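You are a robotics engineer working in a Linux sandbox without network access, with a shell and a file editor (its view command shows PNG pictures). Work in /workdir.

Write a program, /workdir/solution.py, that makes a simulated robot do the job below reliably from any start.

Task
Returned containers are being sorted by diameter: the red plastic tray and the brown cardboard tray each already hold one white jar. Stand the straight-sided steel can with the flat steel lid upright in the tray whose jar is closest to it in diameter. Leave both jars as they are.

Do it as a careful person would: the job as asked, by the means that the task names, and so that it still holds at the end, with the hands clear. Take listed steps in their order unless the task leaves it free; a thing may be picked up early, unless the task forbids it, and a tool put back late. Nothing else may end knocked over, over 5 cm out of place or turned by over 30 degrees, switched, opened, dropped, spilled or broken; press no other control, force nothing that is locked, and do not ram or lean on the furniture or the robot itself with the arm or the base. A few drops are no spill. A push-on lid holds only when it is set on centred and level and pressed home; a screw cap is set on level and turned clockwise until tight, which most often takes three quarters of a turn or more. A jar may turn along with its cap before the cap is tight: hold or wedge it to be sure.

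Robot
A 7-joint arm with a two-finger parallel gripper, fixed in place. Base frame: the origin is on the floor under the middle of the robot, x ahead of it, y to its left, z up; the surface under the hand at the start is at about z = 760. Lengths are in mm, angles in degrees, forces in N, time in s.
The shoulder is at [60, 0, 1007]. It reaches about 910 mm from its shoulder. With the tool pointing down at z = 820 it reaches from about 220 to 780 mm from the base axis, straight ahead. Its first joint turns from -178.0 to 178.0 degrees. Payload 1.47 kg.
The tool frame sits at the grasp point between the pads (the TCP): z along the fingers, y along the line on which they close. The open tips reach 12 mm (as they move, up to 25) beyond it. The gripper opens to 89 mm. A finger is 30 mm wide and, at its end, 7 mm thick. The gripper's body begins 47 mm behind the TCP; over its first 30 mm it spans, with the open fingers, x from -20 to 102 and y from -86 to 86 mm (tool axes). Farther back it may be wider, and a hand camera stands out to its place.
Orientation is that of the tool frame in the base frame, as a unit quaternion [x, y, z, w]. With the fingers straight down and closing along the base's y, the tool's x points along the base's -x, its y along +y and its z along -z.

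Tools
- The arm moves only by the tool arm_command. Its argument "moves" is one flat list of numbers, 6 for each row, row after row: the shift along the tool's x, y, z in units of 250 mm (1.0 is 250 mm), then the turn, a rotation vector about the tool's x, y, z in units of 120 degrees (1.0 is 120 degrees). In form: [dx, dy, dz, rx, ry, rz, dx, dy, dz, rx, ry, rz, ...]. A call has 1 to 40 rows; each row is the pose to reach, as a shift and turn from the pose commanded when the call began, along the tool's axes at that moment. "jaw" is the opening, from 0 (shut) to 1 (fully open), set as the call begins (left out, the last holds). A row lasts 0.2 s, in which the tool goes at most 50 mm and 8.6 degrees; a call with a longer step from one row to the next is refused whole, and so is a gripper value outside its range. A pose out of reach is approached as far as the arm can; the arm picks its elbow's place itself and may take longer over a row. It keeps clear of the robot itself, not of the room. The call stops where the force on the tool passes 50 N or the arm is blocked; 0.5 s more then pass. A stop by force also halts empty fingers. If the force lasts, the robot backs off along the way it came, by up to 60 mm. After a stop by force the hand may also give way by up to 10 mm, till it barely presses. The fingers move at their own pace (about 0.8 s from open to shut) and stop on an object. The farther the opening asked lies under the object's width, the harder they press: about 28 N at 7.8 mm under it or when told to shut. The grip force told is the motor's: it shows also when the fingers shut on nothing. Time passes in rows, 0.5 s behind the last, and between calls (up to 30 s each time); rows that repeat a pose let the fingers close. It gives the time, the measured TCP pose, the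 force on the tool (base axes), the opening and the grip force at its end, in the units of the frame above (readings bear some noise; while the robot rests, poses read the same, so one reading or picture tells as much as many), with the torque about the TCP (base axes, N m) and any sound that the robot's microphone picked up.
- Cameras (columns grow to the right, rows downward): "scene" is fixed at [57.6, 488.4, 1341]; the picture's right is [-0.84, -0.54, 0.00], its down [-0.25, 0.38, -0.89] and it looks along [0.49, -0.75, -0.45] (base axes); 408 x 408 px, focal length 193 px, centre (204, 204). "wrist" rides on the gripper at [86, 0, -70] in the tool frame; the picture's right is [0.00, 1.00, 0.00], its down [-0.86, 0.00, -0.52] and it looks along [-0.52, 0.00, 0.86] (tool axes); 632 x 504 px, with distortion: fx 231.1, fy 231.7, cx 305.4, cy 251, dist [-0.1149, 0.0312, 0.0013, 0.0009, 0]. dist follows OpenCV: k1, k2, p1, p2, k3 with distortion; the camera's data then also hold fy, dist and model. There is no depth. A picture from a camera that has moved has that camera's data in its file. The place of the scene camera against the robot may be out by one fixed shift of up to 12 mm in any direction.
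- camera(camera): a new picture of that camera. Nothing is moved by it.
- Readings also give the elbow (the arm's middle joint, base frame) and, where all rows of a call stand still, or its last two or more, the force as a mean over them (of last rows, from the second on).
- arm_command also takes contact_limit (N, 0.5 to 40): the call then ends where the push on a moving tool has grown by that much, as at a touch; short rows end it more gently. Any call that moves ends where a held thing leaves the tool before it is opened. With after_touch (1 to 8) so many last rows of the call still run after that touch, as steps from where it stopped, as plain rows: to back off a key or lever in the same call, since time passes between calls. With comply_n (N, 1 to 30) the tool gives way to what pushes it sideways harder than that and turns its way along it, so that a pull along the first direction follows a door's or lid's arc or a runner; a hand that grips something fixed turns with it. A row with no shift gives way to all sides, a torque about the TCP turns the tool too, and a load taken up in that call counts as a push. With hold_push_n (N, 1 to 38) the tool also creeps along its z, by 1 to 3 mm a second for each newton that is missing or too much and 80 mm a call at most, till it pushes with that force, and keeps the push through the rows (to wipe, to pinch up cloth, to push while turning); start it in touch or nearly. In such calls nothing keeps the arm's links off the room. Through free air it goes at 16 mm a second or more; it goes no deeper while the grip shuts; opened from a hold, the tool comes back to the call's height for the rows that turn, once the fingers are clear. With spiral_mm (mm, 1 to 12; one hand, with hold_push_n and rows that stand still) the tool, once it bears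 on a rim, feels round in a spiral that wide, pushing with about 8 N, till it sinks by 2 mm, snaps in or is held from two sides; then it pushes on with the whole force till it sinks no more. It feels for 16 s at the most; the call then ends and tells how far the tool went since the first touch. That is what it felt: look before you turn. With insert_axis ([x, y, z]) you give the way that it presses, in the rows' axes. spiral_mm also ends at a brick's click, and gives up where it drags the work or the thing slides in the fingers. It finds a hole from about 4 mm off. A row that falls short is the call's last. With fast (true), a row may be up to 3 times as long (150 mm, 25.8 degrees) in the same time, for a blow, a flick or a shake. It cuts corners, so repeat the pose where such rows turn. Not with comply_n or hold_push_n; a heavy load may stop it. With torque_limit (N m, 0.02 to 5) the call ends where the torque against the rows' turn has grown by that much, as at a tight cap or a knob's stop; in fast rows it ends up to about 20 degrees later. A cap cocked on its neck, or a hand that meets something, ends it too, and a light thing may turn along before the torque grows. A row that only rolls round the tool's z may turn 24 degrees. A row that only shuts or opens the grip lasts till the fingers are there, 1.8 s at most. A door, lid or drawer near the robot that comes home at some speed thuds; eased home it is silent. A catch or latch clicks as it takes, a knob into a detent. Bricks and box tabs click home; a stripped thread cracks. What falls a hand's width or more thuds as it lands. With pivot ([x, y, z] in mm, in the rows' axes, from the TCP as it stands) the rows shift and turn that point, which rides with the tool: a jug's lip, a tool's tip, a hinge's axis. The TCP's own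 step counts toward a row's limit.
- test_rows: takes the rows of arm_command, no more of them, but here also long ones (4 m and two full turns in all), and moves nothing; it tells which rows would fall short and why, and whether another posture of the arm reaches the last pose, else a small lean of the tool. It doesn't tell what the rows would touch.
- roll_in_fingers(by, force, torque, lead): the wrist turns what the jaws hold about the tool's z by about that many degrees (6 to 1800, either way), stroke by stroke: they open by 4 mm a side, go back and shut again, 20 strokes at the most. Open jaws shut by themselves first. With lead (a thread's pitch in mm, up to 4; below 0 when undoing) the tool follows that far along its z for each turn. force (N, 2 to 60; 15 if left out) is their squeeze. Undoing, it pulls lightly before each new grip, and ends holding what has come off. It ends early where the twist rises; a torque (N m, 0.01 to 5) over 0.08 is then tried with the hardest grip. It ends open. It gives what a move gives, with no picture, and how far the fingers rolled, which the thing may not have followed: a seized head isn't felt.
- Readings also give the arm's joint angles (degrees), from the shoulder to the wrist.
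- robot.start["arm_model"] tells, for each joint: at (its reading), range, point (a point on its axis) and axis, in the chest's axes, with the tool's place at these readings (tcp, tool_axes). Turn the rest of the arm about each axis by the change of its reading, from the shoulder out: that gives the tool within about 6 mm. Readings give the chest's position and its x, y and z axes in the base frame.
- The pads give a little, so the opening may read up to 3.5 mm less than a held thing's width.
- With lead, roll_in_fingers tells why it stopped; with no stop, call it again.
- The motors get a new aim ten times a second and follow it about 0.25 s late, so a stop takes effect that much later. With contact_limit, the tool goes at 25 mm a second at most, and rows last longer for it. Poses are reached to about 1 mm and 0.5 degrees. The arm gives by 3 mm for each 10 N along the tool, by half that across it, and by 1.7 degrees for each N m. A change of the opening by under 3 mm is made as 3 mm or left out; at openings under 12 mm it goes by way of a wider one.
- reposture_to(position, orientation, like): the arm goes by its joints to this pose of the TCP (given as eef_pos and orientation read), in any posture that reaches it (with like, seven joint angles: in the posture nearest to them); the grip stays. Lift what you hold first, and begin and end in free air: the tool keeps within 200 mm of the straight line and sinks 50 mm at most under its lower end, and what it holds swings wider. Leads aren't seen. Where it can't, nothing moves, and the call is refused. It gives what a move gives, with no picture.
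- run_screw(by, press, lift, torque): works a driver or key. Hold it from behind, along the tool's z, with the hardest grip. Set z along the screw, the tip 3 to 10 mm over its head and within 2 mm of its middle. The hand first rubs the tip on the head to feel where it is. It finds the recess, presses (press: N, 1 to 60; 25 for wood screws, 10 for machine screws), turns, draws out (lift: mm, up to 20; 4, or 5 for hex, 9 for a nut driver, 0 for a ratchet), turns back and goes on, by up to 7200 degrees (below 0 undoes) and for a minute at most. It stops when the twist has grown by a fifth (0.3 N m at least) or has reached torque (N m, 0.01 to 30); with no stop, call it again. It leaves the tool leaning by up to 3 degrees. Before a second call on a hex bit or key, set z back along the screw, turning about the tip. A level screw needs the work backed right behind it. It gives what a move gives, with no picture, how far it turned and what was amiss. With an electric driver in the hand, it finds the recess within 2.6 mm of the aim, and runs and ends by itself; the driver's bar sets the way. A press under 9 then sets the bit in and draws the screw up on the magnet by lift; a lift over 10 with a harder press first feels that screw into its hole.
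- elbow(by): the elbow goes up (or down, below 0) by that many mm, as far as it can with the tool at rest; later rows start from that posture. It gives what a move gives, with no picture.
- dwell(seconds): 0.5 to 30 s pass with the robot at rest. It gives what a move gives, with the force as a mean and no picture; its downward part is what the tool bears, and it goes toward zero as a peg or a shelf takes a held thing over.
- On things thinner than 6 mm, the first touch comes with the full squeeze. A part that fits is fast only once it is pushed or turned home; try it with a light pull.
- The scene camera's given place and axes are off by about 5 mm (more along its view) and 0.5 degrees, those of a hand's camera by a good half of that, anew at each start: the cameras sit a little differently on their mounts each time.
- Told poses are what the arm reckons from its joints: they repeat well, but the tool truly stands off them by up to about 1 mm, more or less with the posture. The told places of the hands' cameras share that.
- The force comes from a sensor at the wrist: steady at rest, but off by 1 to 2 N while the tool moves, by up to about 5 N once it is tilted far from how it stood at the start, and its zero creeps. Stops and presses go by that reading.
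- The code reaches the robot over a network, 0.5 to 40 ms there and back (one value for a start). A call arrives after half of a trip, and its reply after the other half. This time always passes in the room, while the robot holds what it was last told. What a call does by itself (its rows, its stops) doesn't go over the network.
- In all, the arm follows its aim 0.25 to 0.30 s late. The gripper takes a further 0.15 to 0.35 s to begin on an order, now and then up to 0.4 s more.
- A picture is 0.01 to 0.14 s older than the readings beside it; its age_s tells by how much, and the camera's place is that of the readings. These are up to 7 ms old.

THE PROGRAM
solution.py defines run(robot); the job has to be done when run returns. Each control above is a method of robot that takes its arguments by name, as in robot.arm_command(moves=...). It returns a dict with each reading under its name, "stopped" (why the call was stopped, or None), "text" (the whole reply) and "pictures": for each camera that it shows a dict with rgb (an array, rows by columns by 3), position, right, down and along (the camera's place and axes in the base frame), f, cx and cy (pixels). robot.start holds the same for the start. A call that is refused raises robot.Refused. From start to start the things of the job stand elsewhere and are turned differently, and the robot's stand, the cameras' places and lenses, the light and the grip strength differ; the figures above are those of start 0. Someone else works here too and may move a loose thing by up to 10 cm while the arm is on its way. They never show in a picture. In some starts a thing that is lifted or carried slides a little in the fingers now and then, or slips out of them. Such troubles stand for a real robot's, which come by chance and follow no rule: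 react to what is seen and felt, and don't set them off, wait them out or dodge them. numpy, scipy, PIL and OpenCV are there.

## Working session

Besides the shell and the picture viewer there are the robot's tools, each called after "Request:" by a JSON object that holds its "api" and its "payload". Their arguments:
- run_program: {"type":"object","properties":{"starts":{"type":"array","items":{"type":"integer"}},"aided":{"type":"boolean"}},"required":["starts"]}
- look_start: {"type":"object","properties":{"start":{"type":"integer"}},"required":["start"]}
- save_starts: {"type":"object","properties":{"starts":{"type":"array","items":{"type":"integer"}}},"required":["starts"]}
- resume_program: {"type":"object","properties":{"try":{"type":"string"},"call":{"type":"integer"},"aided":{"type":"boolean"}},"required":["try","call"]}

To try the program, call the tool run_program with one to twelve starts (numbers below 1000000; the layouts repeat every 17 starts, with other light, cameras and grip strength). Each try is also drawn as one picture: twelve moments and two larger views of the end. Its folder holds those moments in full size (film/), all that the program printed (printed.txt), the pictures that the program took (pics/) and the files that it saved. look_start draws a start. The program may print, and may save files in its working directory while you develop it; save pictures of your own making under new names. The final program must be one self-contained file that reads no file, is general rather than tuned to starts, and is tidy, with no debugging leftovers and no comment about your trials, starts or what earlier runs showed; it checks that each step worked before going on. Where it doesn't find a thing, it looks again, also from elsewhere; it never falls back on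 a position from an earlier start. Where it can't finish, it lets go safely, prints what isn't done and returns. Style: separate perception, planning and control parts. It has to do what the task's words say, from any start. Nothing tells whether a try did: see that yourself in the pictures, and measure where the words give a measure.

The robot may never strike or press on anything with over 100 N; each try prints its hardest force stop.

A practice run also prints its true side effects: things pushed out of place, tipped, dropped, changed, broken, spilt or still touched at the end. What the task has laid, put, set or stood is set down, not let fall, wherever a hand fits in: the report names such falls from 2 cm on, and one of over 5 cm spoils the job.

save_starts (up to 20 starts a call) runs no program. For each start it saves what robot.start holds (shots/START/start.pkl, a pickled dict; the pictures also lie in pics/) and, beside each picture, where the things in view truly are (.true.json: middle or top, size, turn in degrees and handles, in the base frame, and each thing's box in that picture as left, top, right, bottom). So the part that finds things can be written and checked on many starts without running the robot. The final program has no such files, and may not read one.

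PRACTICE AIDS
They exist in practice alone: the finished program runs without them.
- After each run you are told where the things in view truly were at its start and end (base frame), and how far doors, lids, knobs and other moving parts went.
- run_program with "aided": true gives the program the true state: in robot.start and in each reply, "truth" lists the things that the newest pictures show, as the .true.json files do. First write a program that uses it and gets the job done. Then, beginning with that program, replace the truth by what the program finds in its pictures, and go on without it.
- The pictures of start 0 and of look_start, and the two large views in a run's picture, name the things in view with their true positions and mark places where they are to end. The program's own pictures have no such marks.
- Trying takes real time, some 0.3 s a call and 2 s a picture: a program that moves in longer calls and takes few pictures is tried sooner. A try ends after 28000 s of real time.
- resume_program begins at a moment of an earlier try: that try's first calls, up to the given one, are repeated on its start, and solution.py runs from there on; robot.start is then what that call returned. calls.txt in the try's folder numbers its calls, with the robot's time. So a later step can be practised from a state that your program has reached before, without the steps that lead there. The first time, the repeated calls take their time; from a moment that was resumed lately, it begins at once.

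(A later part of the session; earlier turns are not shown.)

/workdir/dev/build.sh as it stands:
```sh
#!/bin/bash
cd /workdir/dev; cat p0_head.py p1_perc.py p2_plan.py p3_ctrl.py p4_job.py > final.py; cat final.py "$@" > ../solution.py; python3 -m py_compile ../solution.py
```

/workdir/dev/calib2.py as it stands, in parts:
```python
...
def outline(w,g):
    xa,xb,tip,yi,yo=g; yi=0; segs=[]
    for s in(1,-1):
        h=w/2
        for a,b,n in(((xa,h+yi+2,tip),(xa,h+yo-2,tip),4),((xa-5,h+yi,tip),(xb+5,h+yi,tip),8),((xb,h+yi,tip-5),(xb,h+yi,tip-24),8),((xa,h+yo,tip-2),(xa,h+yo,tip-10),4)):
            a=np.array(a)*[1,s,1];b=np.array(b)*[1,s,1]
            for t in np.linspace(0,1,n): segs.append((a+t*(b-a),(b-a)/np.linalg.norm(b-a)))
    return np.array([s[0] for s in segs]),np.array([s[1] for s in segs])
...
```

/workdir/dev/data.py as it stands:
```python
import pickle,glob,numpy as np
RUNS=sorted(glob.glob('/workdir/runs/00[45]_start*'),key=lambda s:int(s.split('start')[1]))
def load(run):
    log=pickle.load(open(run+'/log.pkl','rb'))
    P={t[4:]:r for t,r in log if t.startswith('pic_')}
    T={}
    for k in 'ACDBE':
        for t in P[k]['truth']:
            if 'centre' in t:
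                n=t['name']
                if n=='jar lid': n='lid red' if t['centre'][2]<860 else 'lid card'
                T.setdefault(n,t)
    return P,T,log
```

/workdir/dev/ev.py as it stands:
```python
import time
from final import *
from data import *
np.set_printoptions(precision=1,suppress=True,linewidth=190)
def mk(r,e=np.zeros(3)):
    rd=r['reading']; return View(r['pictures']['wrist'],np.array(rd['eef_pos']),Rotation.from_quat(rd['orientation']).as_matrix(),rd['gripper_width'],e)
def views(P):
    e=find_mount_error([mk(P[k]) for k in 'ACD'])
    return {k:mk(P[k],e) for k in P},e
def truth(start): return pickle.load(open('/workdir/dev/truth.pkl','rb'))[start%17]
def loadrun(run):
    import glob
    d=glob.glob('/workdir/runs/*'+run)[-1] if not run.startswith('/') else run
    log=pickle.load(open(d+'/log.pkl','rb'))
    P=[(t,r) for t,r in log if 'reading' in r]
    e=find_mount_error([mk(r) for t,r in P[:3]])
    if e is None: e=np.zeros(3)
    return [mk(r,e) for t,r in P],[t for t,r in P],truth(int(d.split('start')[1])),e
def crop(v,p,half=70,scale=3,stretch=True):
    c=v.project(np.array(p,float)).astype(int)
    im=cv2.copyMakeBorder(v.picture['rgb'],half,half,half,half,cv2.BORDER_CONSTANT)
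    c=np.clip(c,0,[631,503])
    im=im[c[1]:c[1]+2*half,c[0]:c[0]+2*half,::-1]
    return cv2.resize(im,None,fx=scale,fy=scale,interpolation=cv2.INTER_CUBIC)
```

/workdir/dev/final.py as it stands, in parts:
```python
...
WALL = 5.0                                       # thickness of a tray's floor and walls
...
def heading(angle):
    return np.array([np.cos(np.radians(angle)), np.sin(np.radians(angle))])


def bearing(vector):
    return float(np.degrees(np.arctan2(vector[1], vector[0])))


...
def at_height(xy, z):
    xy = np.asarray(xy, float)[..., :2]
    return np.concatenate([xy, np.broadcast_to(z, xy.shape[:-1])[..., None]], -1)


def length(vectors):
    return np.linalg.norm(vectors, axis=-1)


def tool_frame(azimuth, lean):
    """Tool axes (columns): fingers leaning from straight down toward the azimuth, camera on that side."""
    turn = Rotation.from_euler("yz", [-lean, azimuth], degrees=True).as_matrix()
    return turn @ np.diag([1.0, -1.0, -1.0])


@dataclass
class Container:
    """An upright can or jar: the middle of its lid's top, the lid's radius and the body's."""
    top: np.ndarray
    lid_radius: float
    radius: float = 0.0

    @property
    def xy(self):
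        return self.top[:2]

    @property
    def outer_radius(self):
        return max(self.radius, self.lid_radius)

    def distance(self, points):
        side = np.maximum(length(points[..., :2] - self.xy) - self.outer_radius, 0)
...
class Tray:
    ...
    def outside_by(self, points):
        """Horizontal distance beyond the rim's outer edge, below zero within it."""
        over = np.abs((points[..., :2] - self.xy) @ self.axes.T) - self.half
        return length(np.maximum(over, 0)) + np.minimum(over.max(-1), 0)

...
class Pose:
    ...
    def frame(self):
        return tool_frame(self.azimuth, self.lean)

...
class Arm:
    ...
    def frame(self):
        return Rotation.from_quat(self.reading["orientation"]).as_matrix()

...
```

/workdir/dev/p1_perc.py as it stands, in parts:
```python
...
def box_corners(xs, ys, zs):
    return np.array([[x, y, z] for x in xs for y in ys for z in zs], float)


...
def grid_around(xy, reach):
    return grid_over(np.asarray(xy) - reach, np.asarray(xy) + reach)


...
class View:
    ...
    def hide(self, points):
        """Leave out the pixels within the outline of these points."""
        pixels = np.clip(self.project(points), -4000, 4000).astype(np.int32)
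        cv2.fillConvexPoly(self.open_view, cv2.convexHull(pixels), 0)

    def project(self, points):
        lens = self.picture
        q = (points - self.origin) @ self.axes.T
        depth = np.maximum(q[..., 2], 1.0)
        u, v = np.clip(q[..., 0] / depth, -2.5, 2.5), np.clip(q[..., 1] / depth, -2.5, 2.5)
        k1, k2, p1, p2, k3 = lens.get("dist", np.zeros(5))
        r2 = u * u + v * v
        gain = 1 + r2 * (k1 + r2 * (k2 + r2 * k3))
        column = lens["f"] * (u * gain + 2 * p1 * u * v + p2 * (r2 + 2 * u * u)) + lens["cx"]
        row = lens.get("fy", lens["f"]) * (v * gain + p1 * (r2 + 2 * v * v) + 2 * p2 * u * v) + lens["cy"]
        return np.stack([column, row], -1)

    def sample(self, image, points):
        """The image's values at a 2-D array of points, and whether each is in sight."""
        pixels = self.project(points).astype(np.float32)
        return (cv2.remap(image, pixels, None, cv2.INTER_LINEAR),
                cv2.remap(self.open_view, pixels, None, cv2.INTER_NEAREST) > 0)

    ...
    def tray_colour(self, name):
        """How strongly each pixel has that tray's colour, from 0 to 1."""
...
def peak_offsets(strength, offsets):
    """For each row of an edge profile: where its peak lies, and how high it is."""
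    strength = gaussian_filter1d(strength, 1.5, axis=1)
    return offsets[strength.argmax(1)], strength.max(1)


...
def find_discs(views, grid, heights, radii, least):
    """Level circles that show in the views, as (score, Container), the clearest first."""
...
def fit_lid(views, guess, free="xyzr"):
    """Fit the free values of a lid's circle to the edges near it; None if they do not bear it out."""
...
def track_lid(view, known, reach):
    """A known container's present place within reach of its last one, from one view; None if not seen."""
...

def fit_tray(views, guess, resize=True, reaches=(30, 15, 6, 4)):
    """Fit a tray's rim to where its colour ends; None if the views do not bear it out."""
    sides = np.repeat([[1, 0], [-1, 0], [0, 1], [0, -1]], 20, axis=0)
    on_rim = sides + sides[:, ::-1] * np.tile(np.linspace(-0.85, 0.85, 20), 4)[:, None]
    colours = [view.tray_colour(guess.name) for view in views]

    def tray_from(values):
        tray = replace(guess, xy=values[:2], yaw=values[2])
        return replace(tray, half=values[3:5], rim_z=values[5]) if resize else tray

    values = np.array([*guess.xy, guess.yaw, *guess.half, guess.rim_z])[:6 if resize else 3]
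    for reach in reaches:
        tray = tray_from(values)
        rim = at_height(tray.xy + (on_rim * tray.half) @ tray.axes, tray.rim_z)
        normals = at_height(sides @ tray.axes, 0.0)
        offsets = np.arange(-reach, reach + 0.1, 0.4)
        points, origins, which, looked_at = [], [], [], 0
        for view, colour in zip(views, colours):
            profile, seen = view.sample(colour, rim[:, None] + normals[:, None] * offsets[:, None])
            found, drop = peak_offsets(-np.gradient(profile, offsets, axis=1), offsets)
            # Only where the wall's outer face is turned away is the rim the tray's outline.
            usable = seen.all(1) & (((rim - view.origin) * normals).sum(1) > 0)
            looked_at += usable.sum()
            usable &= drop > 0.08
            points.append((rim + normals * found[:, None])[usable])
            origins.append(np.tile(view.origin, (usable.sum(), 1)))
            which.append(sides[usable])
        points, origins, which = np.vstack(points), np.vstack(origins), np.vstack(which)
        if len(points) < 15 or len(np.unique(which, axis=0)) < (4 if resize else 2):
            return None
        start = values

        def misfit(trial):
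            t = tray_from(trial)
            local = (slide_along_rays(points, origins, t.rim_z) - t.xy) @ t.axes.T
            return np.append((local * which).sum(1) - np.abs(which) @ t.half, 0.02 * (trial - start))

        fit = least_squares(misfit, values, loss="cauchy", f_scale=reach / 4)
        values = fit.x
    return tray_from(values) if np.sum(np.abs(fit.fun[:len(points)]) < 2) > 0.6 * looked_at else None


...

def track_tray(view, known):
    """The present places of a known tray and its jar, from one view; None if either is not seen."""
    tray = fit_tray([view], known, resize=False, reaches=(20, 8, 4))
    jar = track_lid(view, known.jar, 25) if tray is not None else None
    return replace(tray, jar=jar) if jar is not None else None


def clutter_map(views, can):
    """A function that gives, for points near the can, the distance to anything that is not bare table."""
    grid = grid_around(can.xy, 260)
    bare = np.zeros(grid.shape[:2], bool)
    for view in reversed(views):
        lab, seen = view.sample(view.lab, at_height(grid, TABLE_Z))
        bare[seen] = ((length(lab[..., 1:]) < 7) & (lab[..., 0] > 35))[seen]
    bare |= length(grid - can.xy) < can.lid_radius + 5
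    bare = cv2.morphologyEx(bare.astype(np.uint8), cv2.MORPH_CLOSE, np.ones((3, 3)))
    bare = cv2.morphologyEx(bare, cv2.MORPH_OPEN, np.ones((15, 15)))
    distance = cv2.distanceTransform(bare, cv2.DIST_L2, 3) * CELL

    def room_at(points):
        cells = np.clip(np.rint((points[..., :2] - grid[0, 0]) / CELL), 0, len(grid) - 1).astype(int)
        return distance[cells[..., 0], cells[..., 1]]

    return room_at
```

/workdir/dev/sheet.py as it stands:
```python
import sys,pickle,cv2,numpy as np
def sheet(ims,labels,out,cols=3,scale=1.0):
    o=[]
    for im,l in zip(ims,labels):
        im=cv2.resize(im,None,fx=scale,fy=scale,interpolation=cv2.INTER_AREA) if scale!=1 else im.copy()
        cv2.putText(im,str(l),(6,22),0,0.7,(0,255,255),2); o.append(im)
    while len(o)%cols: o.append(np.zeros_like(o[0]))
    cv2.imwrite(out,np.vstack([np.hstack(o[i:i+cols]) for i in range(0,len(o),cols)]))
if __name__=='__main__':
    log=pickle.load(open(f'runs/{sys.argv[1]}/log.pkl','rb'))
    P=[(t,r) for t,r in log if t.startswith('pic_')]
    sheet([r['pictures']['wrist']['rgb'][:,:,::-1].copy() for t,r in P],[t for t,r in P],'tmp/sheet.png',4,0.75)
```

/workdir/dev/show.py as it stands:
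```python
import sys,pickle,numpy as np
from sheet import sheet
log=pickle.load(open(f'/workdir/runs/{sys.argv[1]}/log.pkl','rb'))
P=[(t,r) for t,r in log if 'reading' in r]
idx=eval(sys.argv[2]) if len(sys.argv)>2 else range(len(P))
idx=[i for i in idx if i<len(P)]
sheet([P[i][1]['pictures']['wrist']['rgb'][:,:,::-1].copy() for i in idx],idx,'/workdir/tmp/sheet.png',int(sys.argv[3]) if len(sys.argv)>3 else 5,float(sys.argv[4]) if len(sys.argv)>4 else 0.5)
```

View /workdir/tmp/sheet.png

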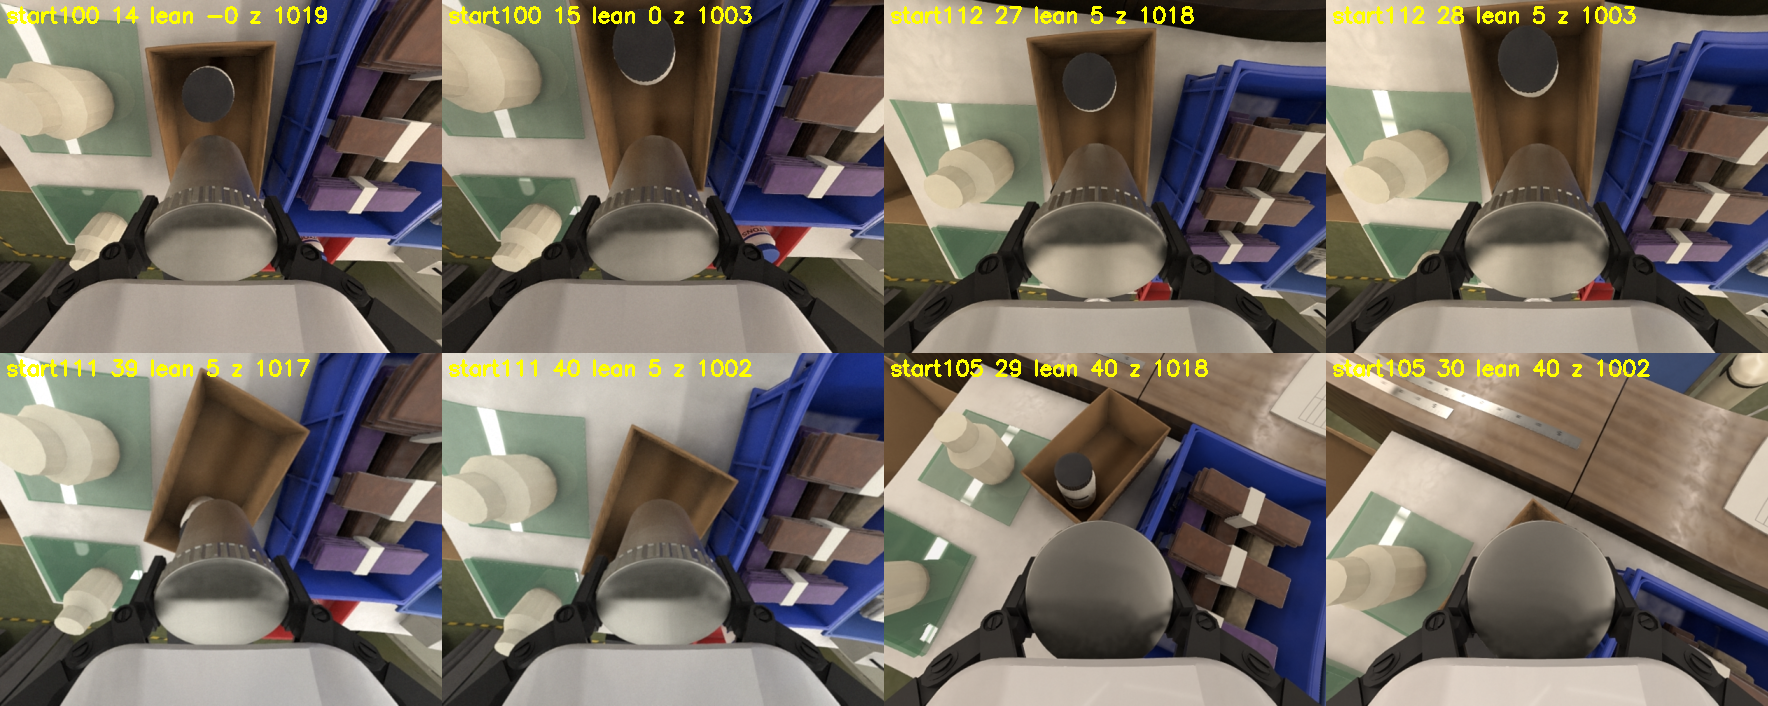

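```bash
cd /workdir/dev && python3 - <<'E'
import pickle,glob,numpy as np
for d in sorted(glob.glob('/workdir/runs/00[67]_start*')):
    log=pickle.load(open(d+'/log.pkl','rb'))
    E=np.array([r['elbow'] for t,r in log if 'elbow' in r]); J=np.array([r['joint angles'] for t,r in log if 'elbow' in r])
    k=E[:,2].argmin()
    print(d[-8:],'min elbow',E[k],'mast dist',np.linalg.norm(E[:,:2]-[-100,165],axis=1).min().round(),'J',J.min(0),J.max(0), J[0])
print(log[0][1]['text'][:1500])
s=pickle.load(open('/workdir/shots/0/start.pkl','rb')); print(s['arm_model']['range'])
E
python3 show.py 007_start115 "range(0,12)" 6 0.45
```

```text
start100 min elbow [  75.  -215.8 1212. ] mast dist 107.0 J [ -37.2  -53.8 -132.4   76.2  -31.9   29.2  -89.9] [149.5  37.6  12.1 154.9  38.2  87.9  96.4] [ 1.850e+01 -4.670e+01  1.000e-01  1.426e+02  6.000e-01  5.320e+01
 -6.000e-01]
start114 min elbow [ 177.1 -271.   964.9] mast dist 107.0 J [ -40.  -103.1 -150.    31.5 -114.8   27.1  -88.7] [175.6  57.3  13.6 154.4  56.9 109.9 151.1] [-40.  -14.3  12.3 116.3   3.1  77.8 151.1]
start105 min elbow [ 151. -271.  926.] mast dist 107.0 J [ -31.3 -111.4 -110.    40.4  -96.3   34.5 -124.8] [164.6  40.6  21.5 156.6  24.9 115.8 117.8] [  54.4   -5.4    0.8  107.6    0.    77.8 -124.8]
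start107 min elbow [ 248.8 -213.9 1093. ] mast dist 101.0 J [ -34.6  -80.9  -59.    52.8  -49.    29.5 -138.1] [124.5  39.7  39.7 159.3  20.5 112.7 111.8] [  93.1  -40.1  -59.   114.7  -33.6   88.9 -138.1]
start111 min elbow [ 344.1   27.2 1092. ] mast dist 105.0 J [ -44.3  -69.3 -128.4   42.8  -49.6   29.7  -94.2] [167.4  71.1  11.6 165.2  69.3 100.7  99.2] [ 18.1 -46.7   0.5 142.6   0.8  53.1  -0.7]
start112 min elbow [-203.1 -140.   994.9] mast dist 107.0 J [ -36.4  -96.8 -133.8   22.7 -112.9   26.7  -66.7] [175.2  57.5  25.2 166.1  11.5 102.3  94.2] [ 1.890e+01 -4.660e+01  1.000e-01  1.426e+02 -1.000e-01  5.320e+01
  1.000e-01]
start115 min elbow [  41.1 -294.9  973.7] mast dist 107.0 J [ -37.1 -101.8 -133.1   46.5 -140.5   36.8  -60.8] [175.2  -0.5  22.2 154.2   0.3 135.1 160.7] [ 1.860e+01 -4.640e+01  3.000e-01  1.423e+02  1.000e-01  5.330e+01
 -1.000e-01]
start116 min elbow [-231.   -59.   992.1] mast dist 93.0 J [-36.3 -97.7 -89.1  73.6 -37.6  41.6 -98.2] [ 75.6  69.3  23.3 164.4  73.8 103.1 141.4] [-3.530e+01  1.100e+00 -3.100e+00  1.005e+02  1.000e-01  7.840e+01
  1.414e+02]
t: 0.8
eef_pos: [440.7, -301.2, 1059.1]
orientation: [-0.001, 1.0, 0.0, 0.0]
ft_force: [0.1, -0.1, 0.0]
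torque: [0.01, 0.02, 0.0]
gripper_width: 88.7
gripper_force: 0.0
joint angles: [-35.3, 1.1, -3.1, 100.5, 0.1, 78.4, 141.4]
elbow: [106.2, -36.1, 1298.7]
joints allow a turn about the tool's z of: [30.0, -310.0]
chest position: [0.0, 0.0, 1007.2]
chest axes: [[1.0, 0.0, 0.0], [0.0, 1.0, 0.0], [0.0, 0.0, 1.0]]
[[-175.0, 175.0], [-116.0, 118.0], [-175.0, 175.0], [-3.0, 181.0], [-175.0, 175.0], [-95.0, 178.0], [-175.0, 175.0]]
```

View /workdir/tmp/sheet.png

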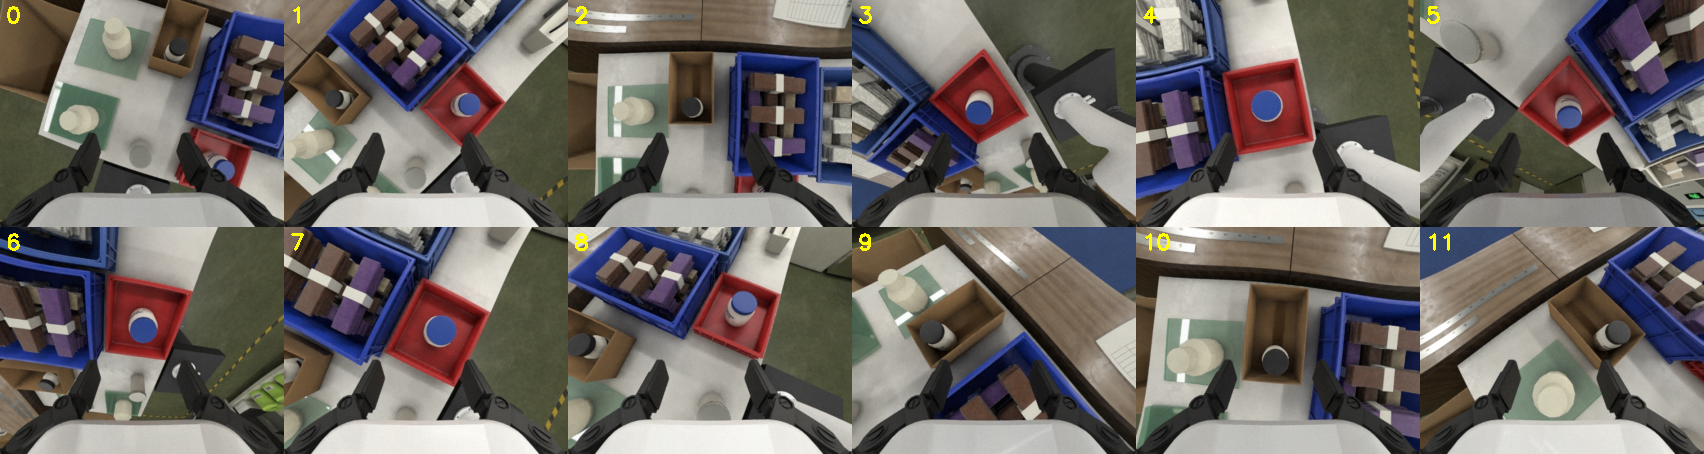

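```bash
cd /workdir/dev && python3 - <<'E'
s=open('p1_perc.py').read()
a=s.index('def track_tray('); b=s.index('def clutter_map(')
new='''def track_tray(view, known):
    """The present places of a known tray and its jar, from one view; None if either is not seen."""
    jar = track_lid(view, known.jar, 130)
    if jar is None:
        return None
    for guess in (known, replace(known, xy=known.xy + jar.xy - known.jar.xy)):
        tray = fit_tray([view], guess, resize=False)
        if tray is not None and tray.outside_by(jar.xy) < WALL - jar.radius:
            return replace(tray, jar=jar)
    return None


def rim_has_moved(view, tray):
    """Whether the view shows enough of the place of a tray's rim, and the rim is not there."""
    points, _, _, looked_at = rim_edges(view, tray, 8)
    _, _, sides = points, None, None
    return False


def measure_held(view, can):
    """Where the lid of the can in the fingers is now; None if it is not seen near where it was."""
    heights = can.top[2] + np.arange(-30, 9, 2)
    for _, disc in find_discs([view], grid_around(can.xy, can.lid_radius + 25), heights, [can.lid_radius], 0.1)[:1]:
        return fit_lid([view], replace(can, top=disc.top), free="xyz")
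    return None


'''
s=s[:a]+new+s[b:]
open('p1_perc.py','w').write(s)
E
./build.sh devlog.py; cat > t6.py <<'E'
from ev import *
import final,glob,sys
for run in sorted(glob.glob('/workdir/runs/'+sys.argv[1]+'_start*')):
    V,tags,T,e=loadrun(run)
    log=pickle.load(open(run+'/log.pkl','rb'))
    g=[r for t,r in log if t.startswith('set_jaw<pick')]
    if not g: continue
    g=np.array(g[-1]['eef_pos']); c=np.array(T['pot lid']['centre'])+[0,0,7]
    for i in [i for i,t in enumerate(tags) if 'carry' in t]:
        v=V[i]; can=Container(v.tcp+[0,0,c[2]-g[2]],39.2,36)
        heights = can.top[2] + np.arange(-30, 9, 2)
        d=find_discs([v], grid_around(can.xy, can.lid_radius + 25), heights, [can.lid_radius], 0.05)[:2]
        h=measure_held(v,can)
        print(run[-8:],i,'lean %.0f'%np.degrees(np.arcsin(v.frame[2,0])),[(round(float(s),2),x.top-can.top) for s,x in d],None if h is None else h.top-can.top,round(final.LASTFIT,2),'true off',c[:2]-g[:2])
E
python3 t6.py '00[67]'
```

```text
Traceback (most recent call last):
  File "/workdir/dev/t6.py", line 14, in <module>
    print(run[-8:],i,'lean %.0f'%np.degrees(np.arcsin(v.frame[2,0])),[(round(float(s),2),x.top-can.top) for s,x in d],None if h is None else h.top-can.top,round(final.LASTFIT,2),'true off',c[:2]-g[:2])
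                                                                                                                                                                 ^^^^^^^^^^^^^
AttributeError: module 'final' has no attribute 'LASTFIT'
```

```bash
cd /workdir/dev && python3 - <<'E'
from ev import *
from sheet import sheet
ims=[];lab=[]
for run in ['start100','start112','start105']:
    V,tags,T,e=loadrun(run)
    log=pickle.load(open(glob.glob('/workdir/runs/*'+run)[-1]+'/log.pkl','rb'))
    g=np.array([r for t,r in log if t.startswith('set_jaw<pick')][-1]['eef_pos']); c=np.array(T['pot lid']['centre'])+[0,0,7]
    i=[i for i,t in enumerate(tags) if 'carry' in t][0]
    v=V[i]; top=v.tcp+[0,0,c[2]-g[2]]
    im=v.picture['rgb'][:,:,::-1].copy(); im[v.open_view==0,0]=160
    S=2.5
    im=cv2.resize(im[170:470,160:460],None,fx=S,fy=S,interpolation=cv2.INTER_CUBIC)
    for p in v.project(top+39.2*at_height(heading(np.arange(0,360,6)).T,0.)):
        cv2.circle(im,tuple(((p-[160,170]+0.5)*S).astype(int).tolist()),2,(0,255,0),-1)
    ims.append(im); lab.append(run)
    ims.append(cv2.resize(cv2.cvtColor((length(v.edges)[170:470,160:460]*255).astype(np.uint8),cv2.COLOR_GRAY2BGR),None,fx=S,fy=S)); lab.append('')
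sheet(ims[0::2]+ims[1::2],lab[0::2]+lab[1::2],'/workdir/tmp/sheet.png',3,0.7)
E
```

```text
(no output)
```

View /workdir/tmp/sheet.png

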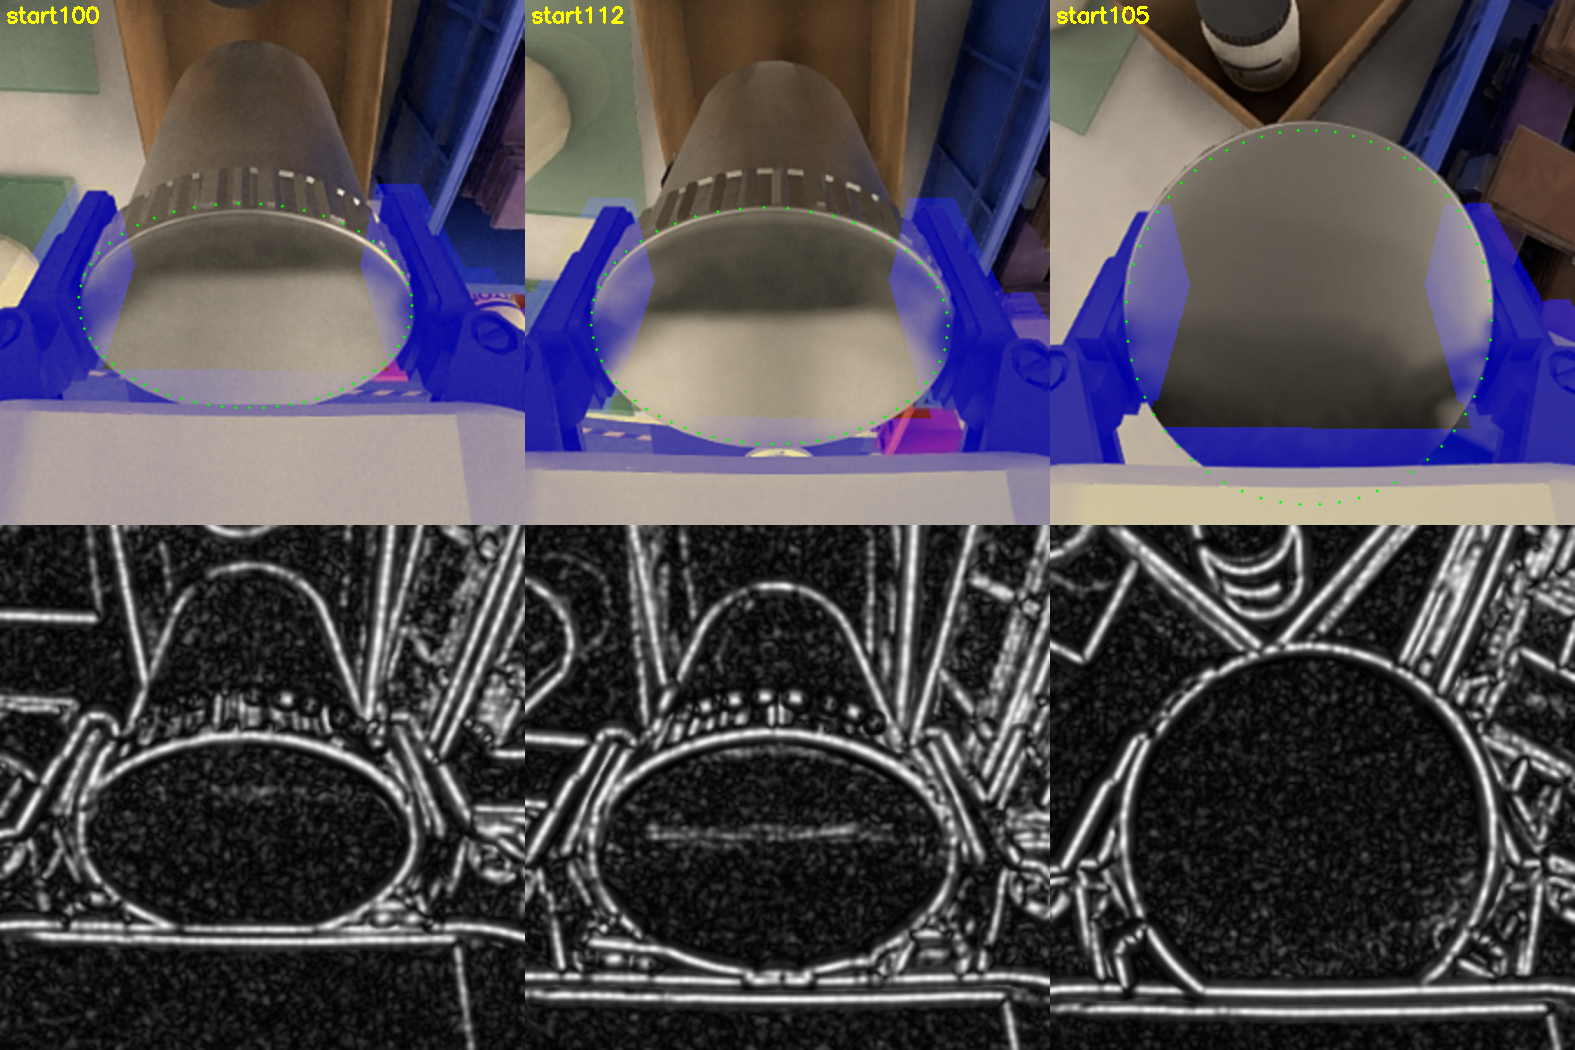

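```bash
cd /workdir/dev && python3 - <<'E'
s=open('p0_head.py').read()
s=s.replace('''@dataclass
class Tray:''','''@dataclass
class Grip:
    """How the can sits in the fingers: at this lean of the tool it is upright, with the
    middle of its lid's top that far ahead of the TCP and above it."""
    lean: float
    ahead: float
    above: float

    def lid_axes(self, azimuth, lean):
        """The lid's middle from the TCP, and its axes (columns, z down), with the tool at that attitude."""
        frame = tool_frame(azimuth, lean - self.lean)
        return frame @ [self.ahead, 0.0, -self.above], frame


@dataclass
class Tray:''')
open('p0_head.py','w').write(s)
s=open('p1_perc.py').read()
a=s.index('def rim_has_moved('); b=s.index('def clutter_map(')
new='''def measure_grip(view, can, grip):
    """How the can sits in the fingers now, from the outline of its lid; None if that is not seen."""
    azimuth, lean = attitude(view.frame)
    circle = at_height(can.lid_radius * heading(np.arange(0, 360, 6)).T, 0.0)
    best = np.array([grip.lean, grip.ahead, grip.above, 0.0])
    for spans, counts in (((30, 15, 24, 0), (13, 21, 33, 1)), ((6, 3, 3, 2), (13, 9, 9, 5))):
        leans, aheads, aboves, asides = (b + np.linspace(-s, s, n) for b, s, n in zip(best, spans, counts))
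        middles = box_corners(aheads, asides, -aboves)
        options = []
        for upright_at in leans:
            frame = tool_frame(azimuth, lean - upright_at)
            lids = view.tcp + (middles[:, None] + circle) @ frame.T
            pixels = view.project(lids) @ [1, 1j]
            along = np.roll(pixels, 1, axis=1) - np.roll(pixels, -1, axis=1)
            edges = view.sample(view.edges, lids)[0] @ [1, 1j]
            scores = -(edges * np.conj(along / np.abs(along)) ** 2).real.mean(1)
            ahead, aside, below = middles[scores.argmax()]
            options.append((scores.max() - 0.002 * abs(upright_at - grip.lean), upright_at, ahead, -below, aside))
        score, *best = max(options)
    global LASTFIT; LASTFIT = score
    return Grip(*best[:3]) if score > 0.3 else None


'''
s=s[:a]+new+s[b:]
open('p1_perc.py','w').write(s)
s=open('p0_head.py').read()
s=s.replace('''@dataclass
class Container:''','''def attitude(frame):
    """The azimuth and lean of such a frame."""
    return bearing(frame[:, 0]), float(np.degrees(np.arcsin(frame[2, 0])))


@dataclass
class Container:''')
open('p0_head.py','w').write(s)
E
./build.sh devlog.py; cat > t6.py <<'E'
from ev import *
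import final,glob,sys
for run in sorted(glob.glob('/workdir/runs/'+sys.argv[1]+'_start*')):
    V,tags,T,e=loadrun(run)
    log=pickle.load(open(run+'/log.pkl','rb'))
    g=[r for t,r in log if t.startswith('set_jaw<pick')]
    if not g: continue
    g=np.array(g[-1]['eef_pos']); c=np.array(T['pot lid']['centre'])+[0,0,7]
    for i in [i for i,t in enumerate(tags) if 'carry' in t]:
        v=V[i]; az,lean=attitude(v.frame); t0=time.process_time()
        h=measure_grip(v,Container(c,39.2,36),Grip(lean,0,c[2]-g[2]))
        print(run[-8:],i,'lean %.0f'%lean,None if h is None else np.array([h.lean-lean,h.ahead,h.above-(c[2]-g[2])]),round(final.LASTFIT,2),'%.1fs'%(time.process_time()-t0))
E
python3 t6.py '00[67]'
```

```text
start100 14 lean -0 [-24.  -16.5  16.5] 0.77 0.1s
start100 15 lean 0 [ 0.  -1.5  1.5] 0.67 0.1s
start114 57 lean 40 [1.  0.8 0. ] 0.62 0.1s
start114 58 lean 40 [0.  0.8 0.8] 0.64 0.1s
start105 29 lean 40 [-3.   2.2  1.5] 0.63 0.1s
start105 30 lean 40 [-5.   3.   1.5] 0.57 0.1s
start111 39 lean 5 [-26. -15.  18.] 0.78 0.1s
start111 40 lean 5 [-26. -15.  18.] 0.77 0.1s
start112 27 lean 5 [0.  0.8 1.5] 0.66 0.1s
start112 28 lean 5 [1.  0.8 1.5] 0.68 0.1s
```

```bash
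cd /workdir/dev && python3 - <<'E'
s=open('p1_perc.py').read()
s=s.replace('''    best = np.array([grip.lean, grip.ahead, grip.above, 0.0])
    for spans, counts in (((30, 15, 24, 0), (13, 21, 33, 1)), ((6, 3, 3, 2), (13, 9, 9, 5))):''','''    best = grip.lean, grip.ahead, grip.above - 12, 0.0
    for spans, counts in (((24, 15, 16, 0), (17, 21, 23, 1)), ((4, 3, 3, 2), (9, 9, 9, 5))):''')
s=s.replace("0.002 * abs(upright_at","0.006 * abs(upright_at")
s=s.replace('''def fit_tray(views, guess, resize=True, reaches=(30, 15, 6, 4)):
    """Fit a tray's rim to where its colour ends; None if the views do not bear it out."""
    sides = np.repeat([[1, 0], [-1, 0], [0, 1], [0, -1]], 20, axis=0)
    on_rim = sides + sides[:, ::-1] * np.tile(np.linspace(-0.85, 0.85, 20), 4)[:, None]
    colours = [view.tray_colour(guess.name) for view in views]

''','''def tray_edges(view, tray, reach):
    """Where a tray's colour ends within reach of its rim: the points, their sides, and how many were looked for."""
    sides = np.repeat([[1, 0], [-1, 0], [0, 1], [0, -1]], 20, axis=0)
    on_rim = sides + sides[:, ::-1] * np.tile(np.linspace(-0.85, 0.85, 20), 4)[:, None]
    rim = at_height(tray.xy + (on_rim * tray.half) @ tray.axes, tray.rim_z)
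    normals = at_height(sides @ tray.axes, 0.0)
    offsets = np.arange(-reach, reach + 0.1, 0.4)
    profile, seen = view.sample(view.tray_colour(tray.name), rim[:, None] + normals[:, None] * offsets[:, None])
    found, drop = peak_offsets(-np.gradient(profile, offsets, axis=1), offsets)
    # Only where the wall's outer face is turned away is the rim the tray's outline.
    in_sight = seen.all(1) & (((rim - view.origin) * normals).sum(1) > 0)
    clear = in_sight & (drop > 0.08)
    return (rim + normals * found[:, None])[clear], sides[clear], in_sight.sum()


def fit_tray(views, guess, resize=True):
    """Fit a tray's rim to where its colour ends; None if the views do not bear it out."""
''')
a=s.index('    for reach in reaches:\n        tray = tray_from'); b=s.index('        if len(points) < 15 or len(np.unique')
s=s[:a]+'''    for reach in (30, 15, 6, 4):
        points, which, looked_at = zip(*(tray_edges(view, tray_from(values), reach) for view in views))
        origins = np.vstack([np.tile(view.origin, (len(part), 1)) for view, part in zip(views, points)])
        points, which = np.vstack(points), np.vstack(which)
'''+s[b:]
s=s.replace("> 0.6 * looked_at else None","> 0.6 * sum(looked_at) else None")
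s=s.replace('''def measure_grip(''','''def rim_is_missing(view, tray):
    """Whether the view shows a good part of where the tray's rim should be, and mostly no rim there."""
    points, _, looked_at = tray_edges(view, tray, 7)
    return looked_at >= 12 and len(points) < 0.4 * looked_at


def measure_grip(''')
s=s.replace('''    def project(self, points):''','''    def hide_can(self, can):
        ring = can.xy + (can.lid_radius + 5) * heading(np.arange(0, 360, 15)).T
        self.hide(np.vstack([at_height(ring, can.top[2] + 3), at_height(ring, can.top[2] - can.height - 3)]))

    def project(self, points):''')
open('p1_perc.py','w').write(s)
E
grep -n "radius: float" p0_head.py
```

```text
66:    lid_radius: float
67:    radius: float = 0.0
```

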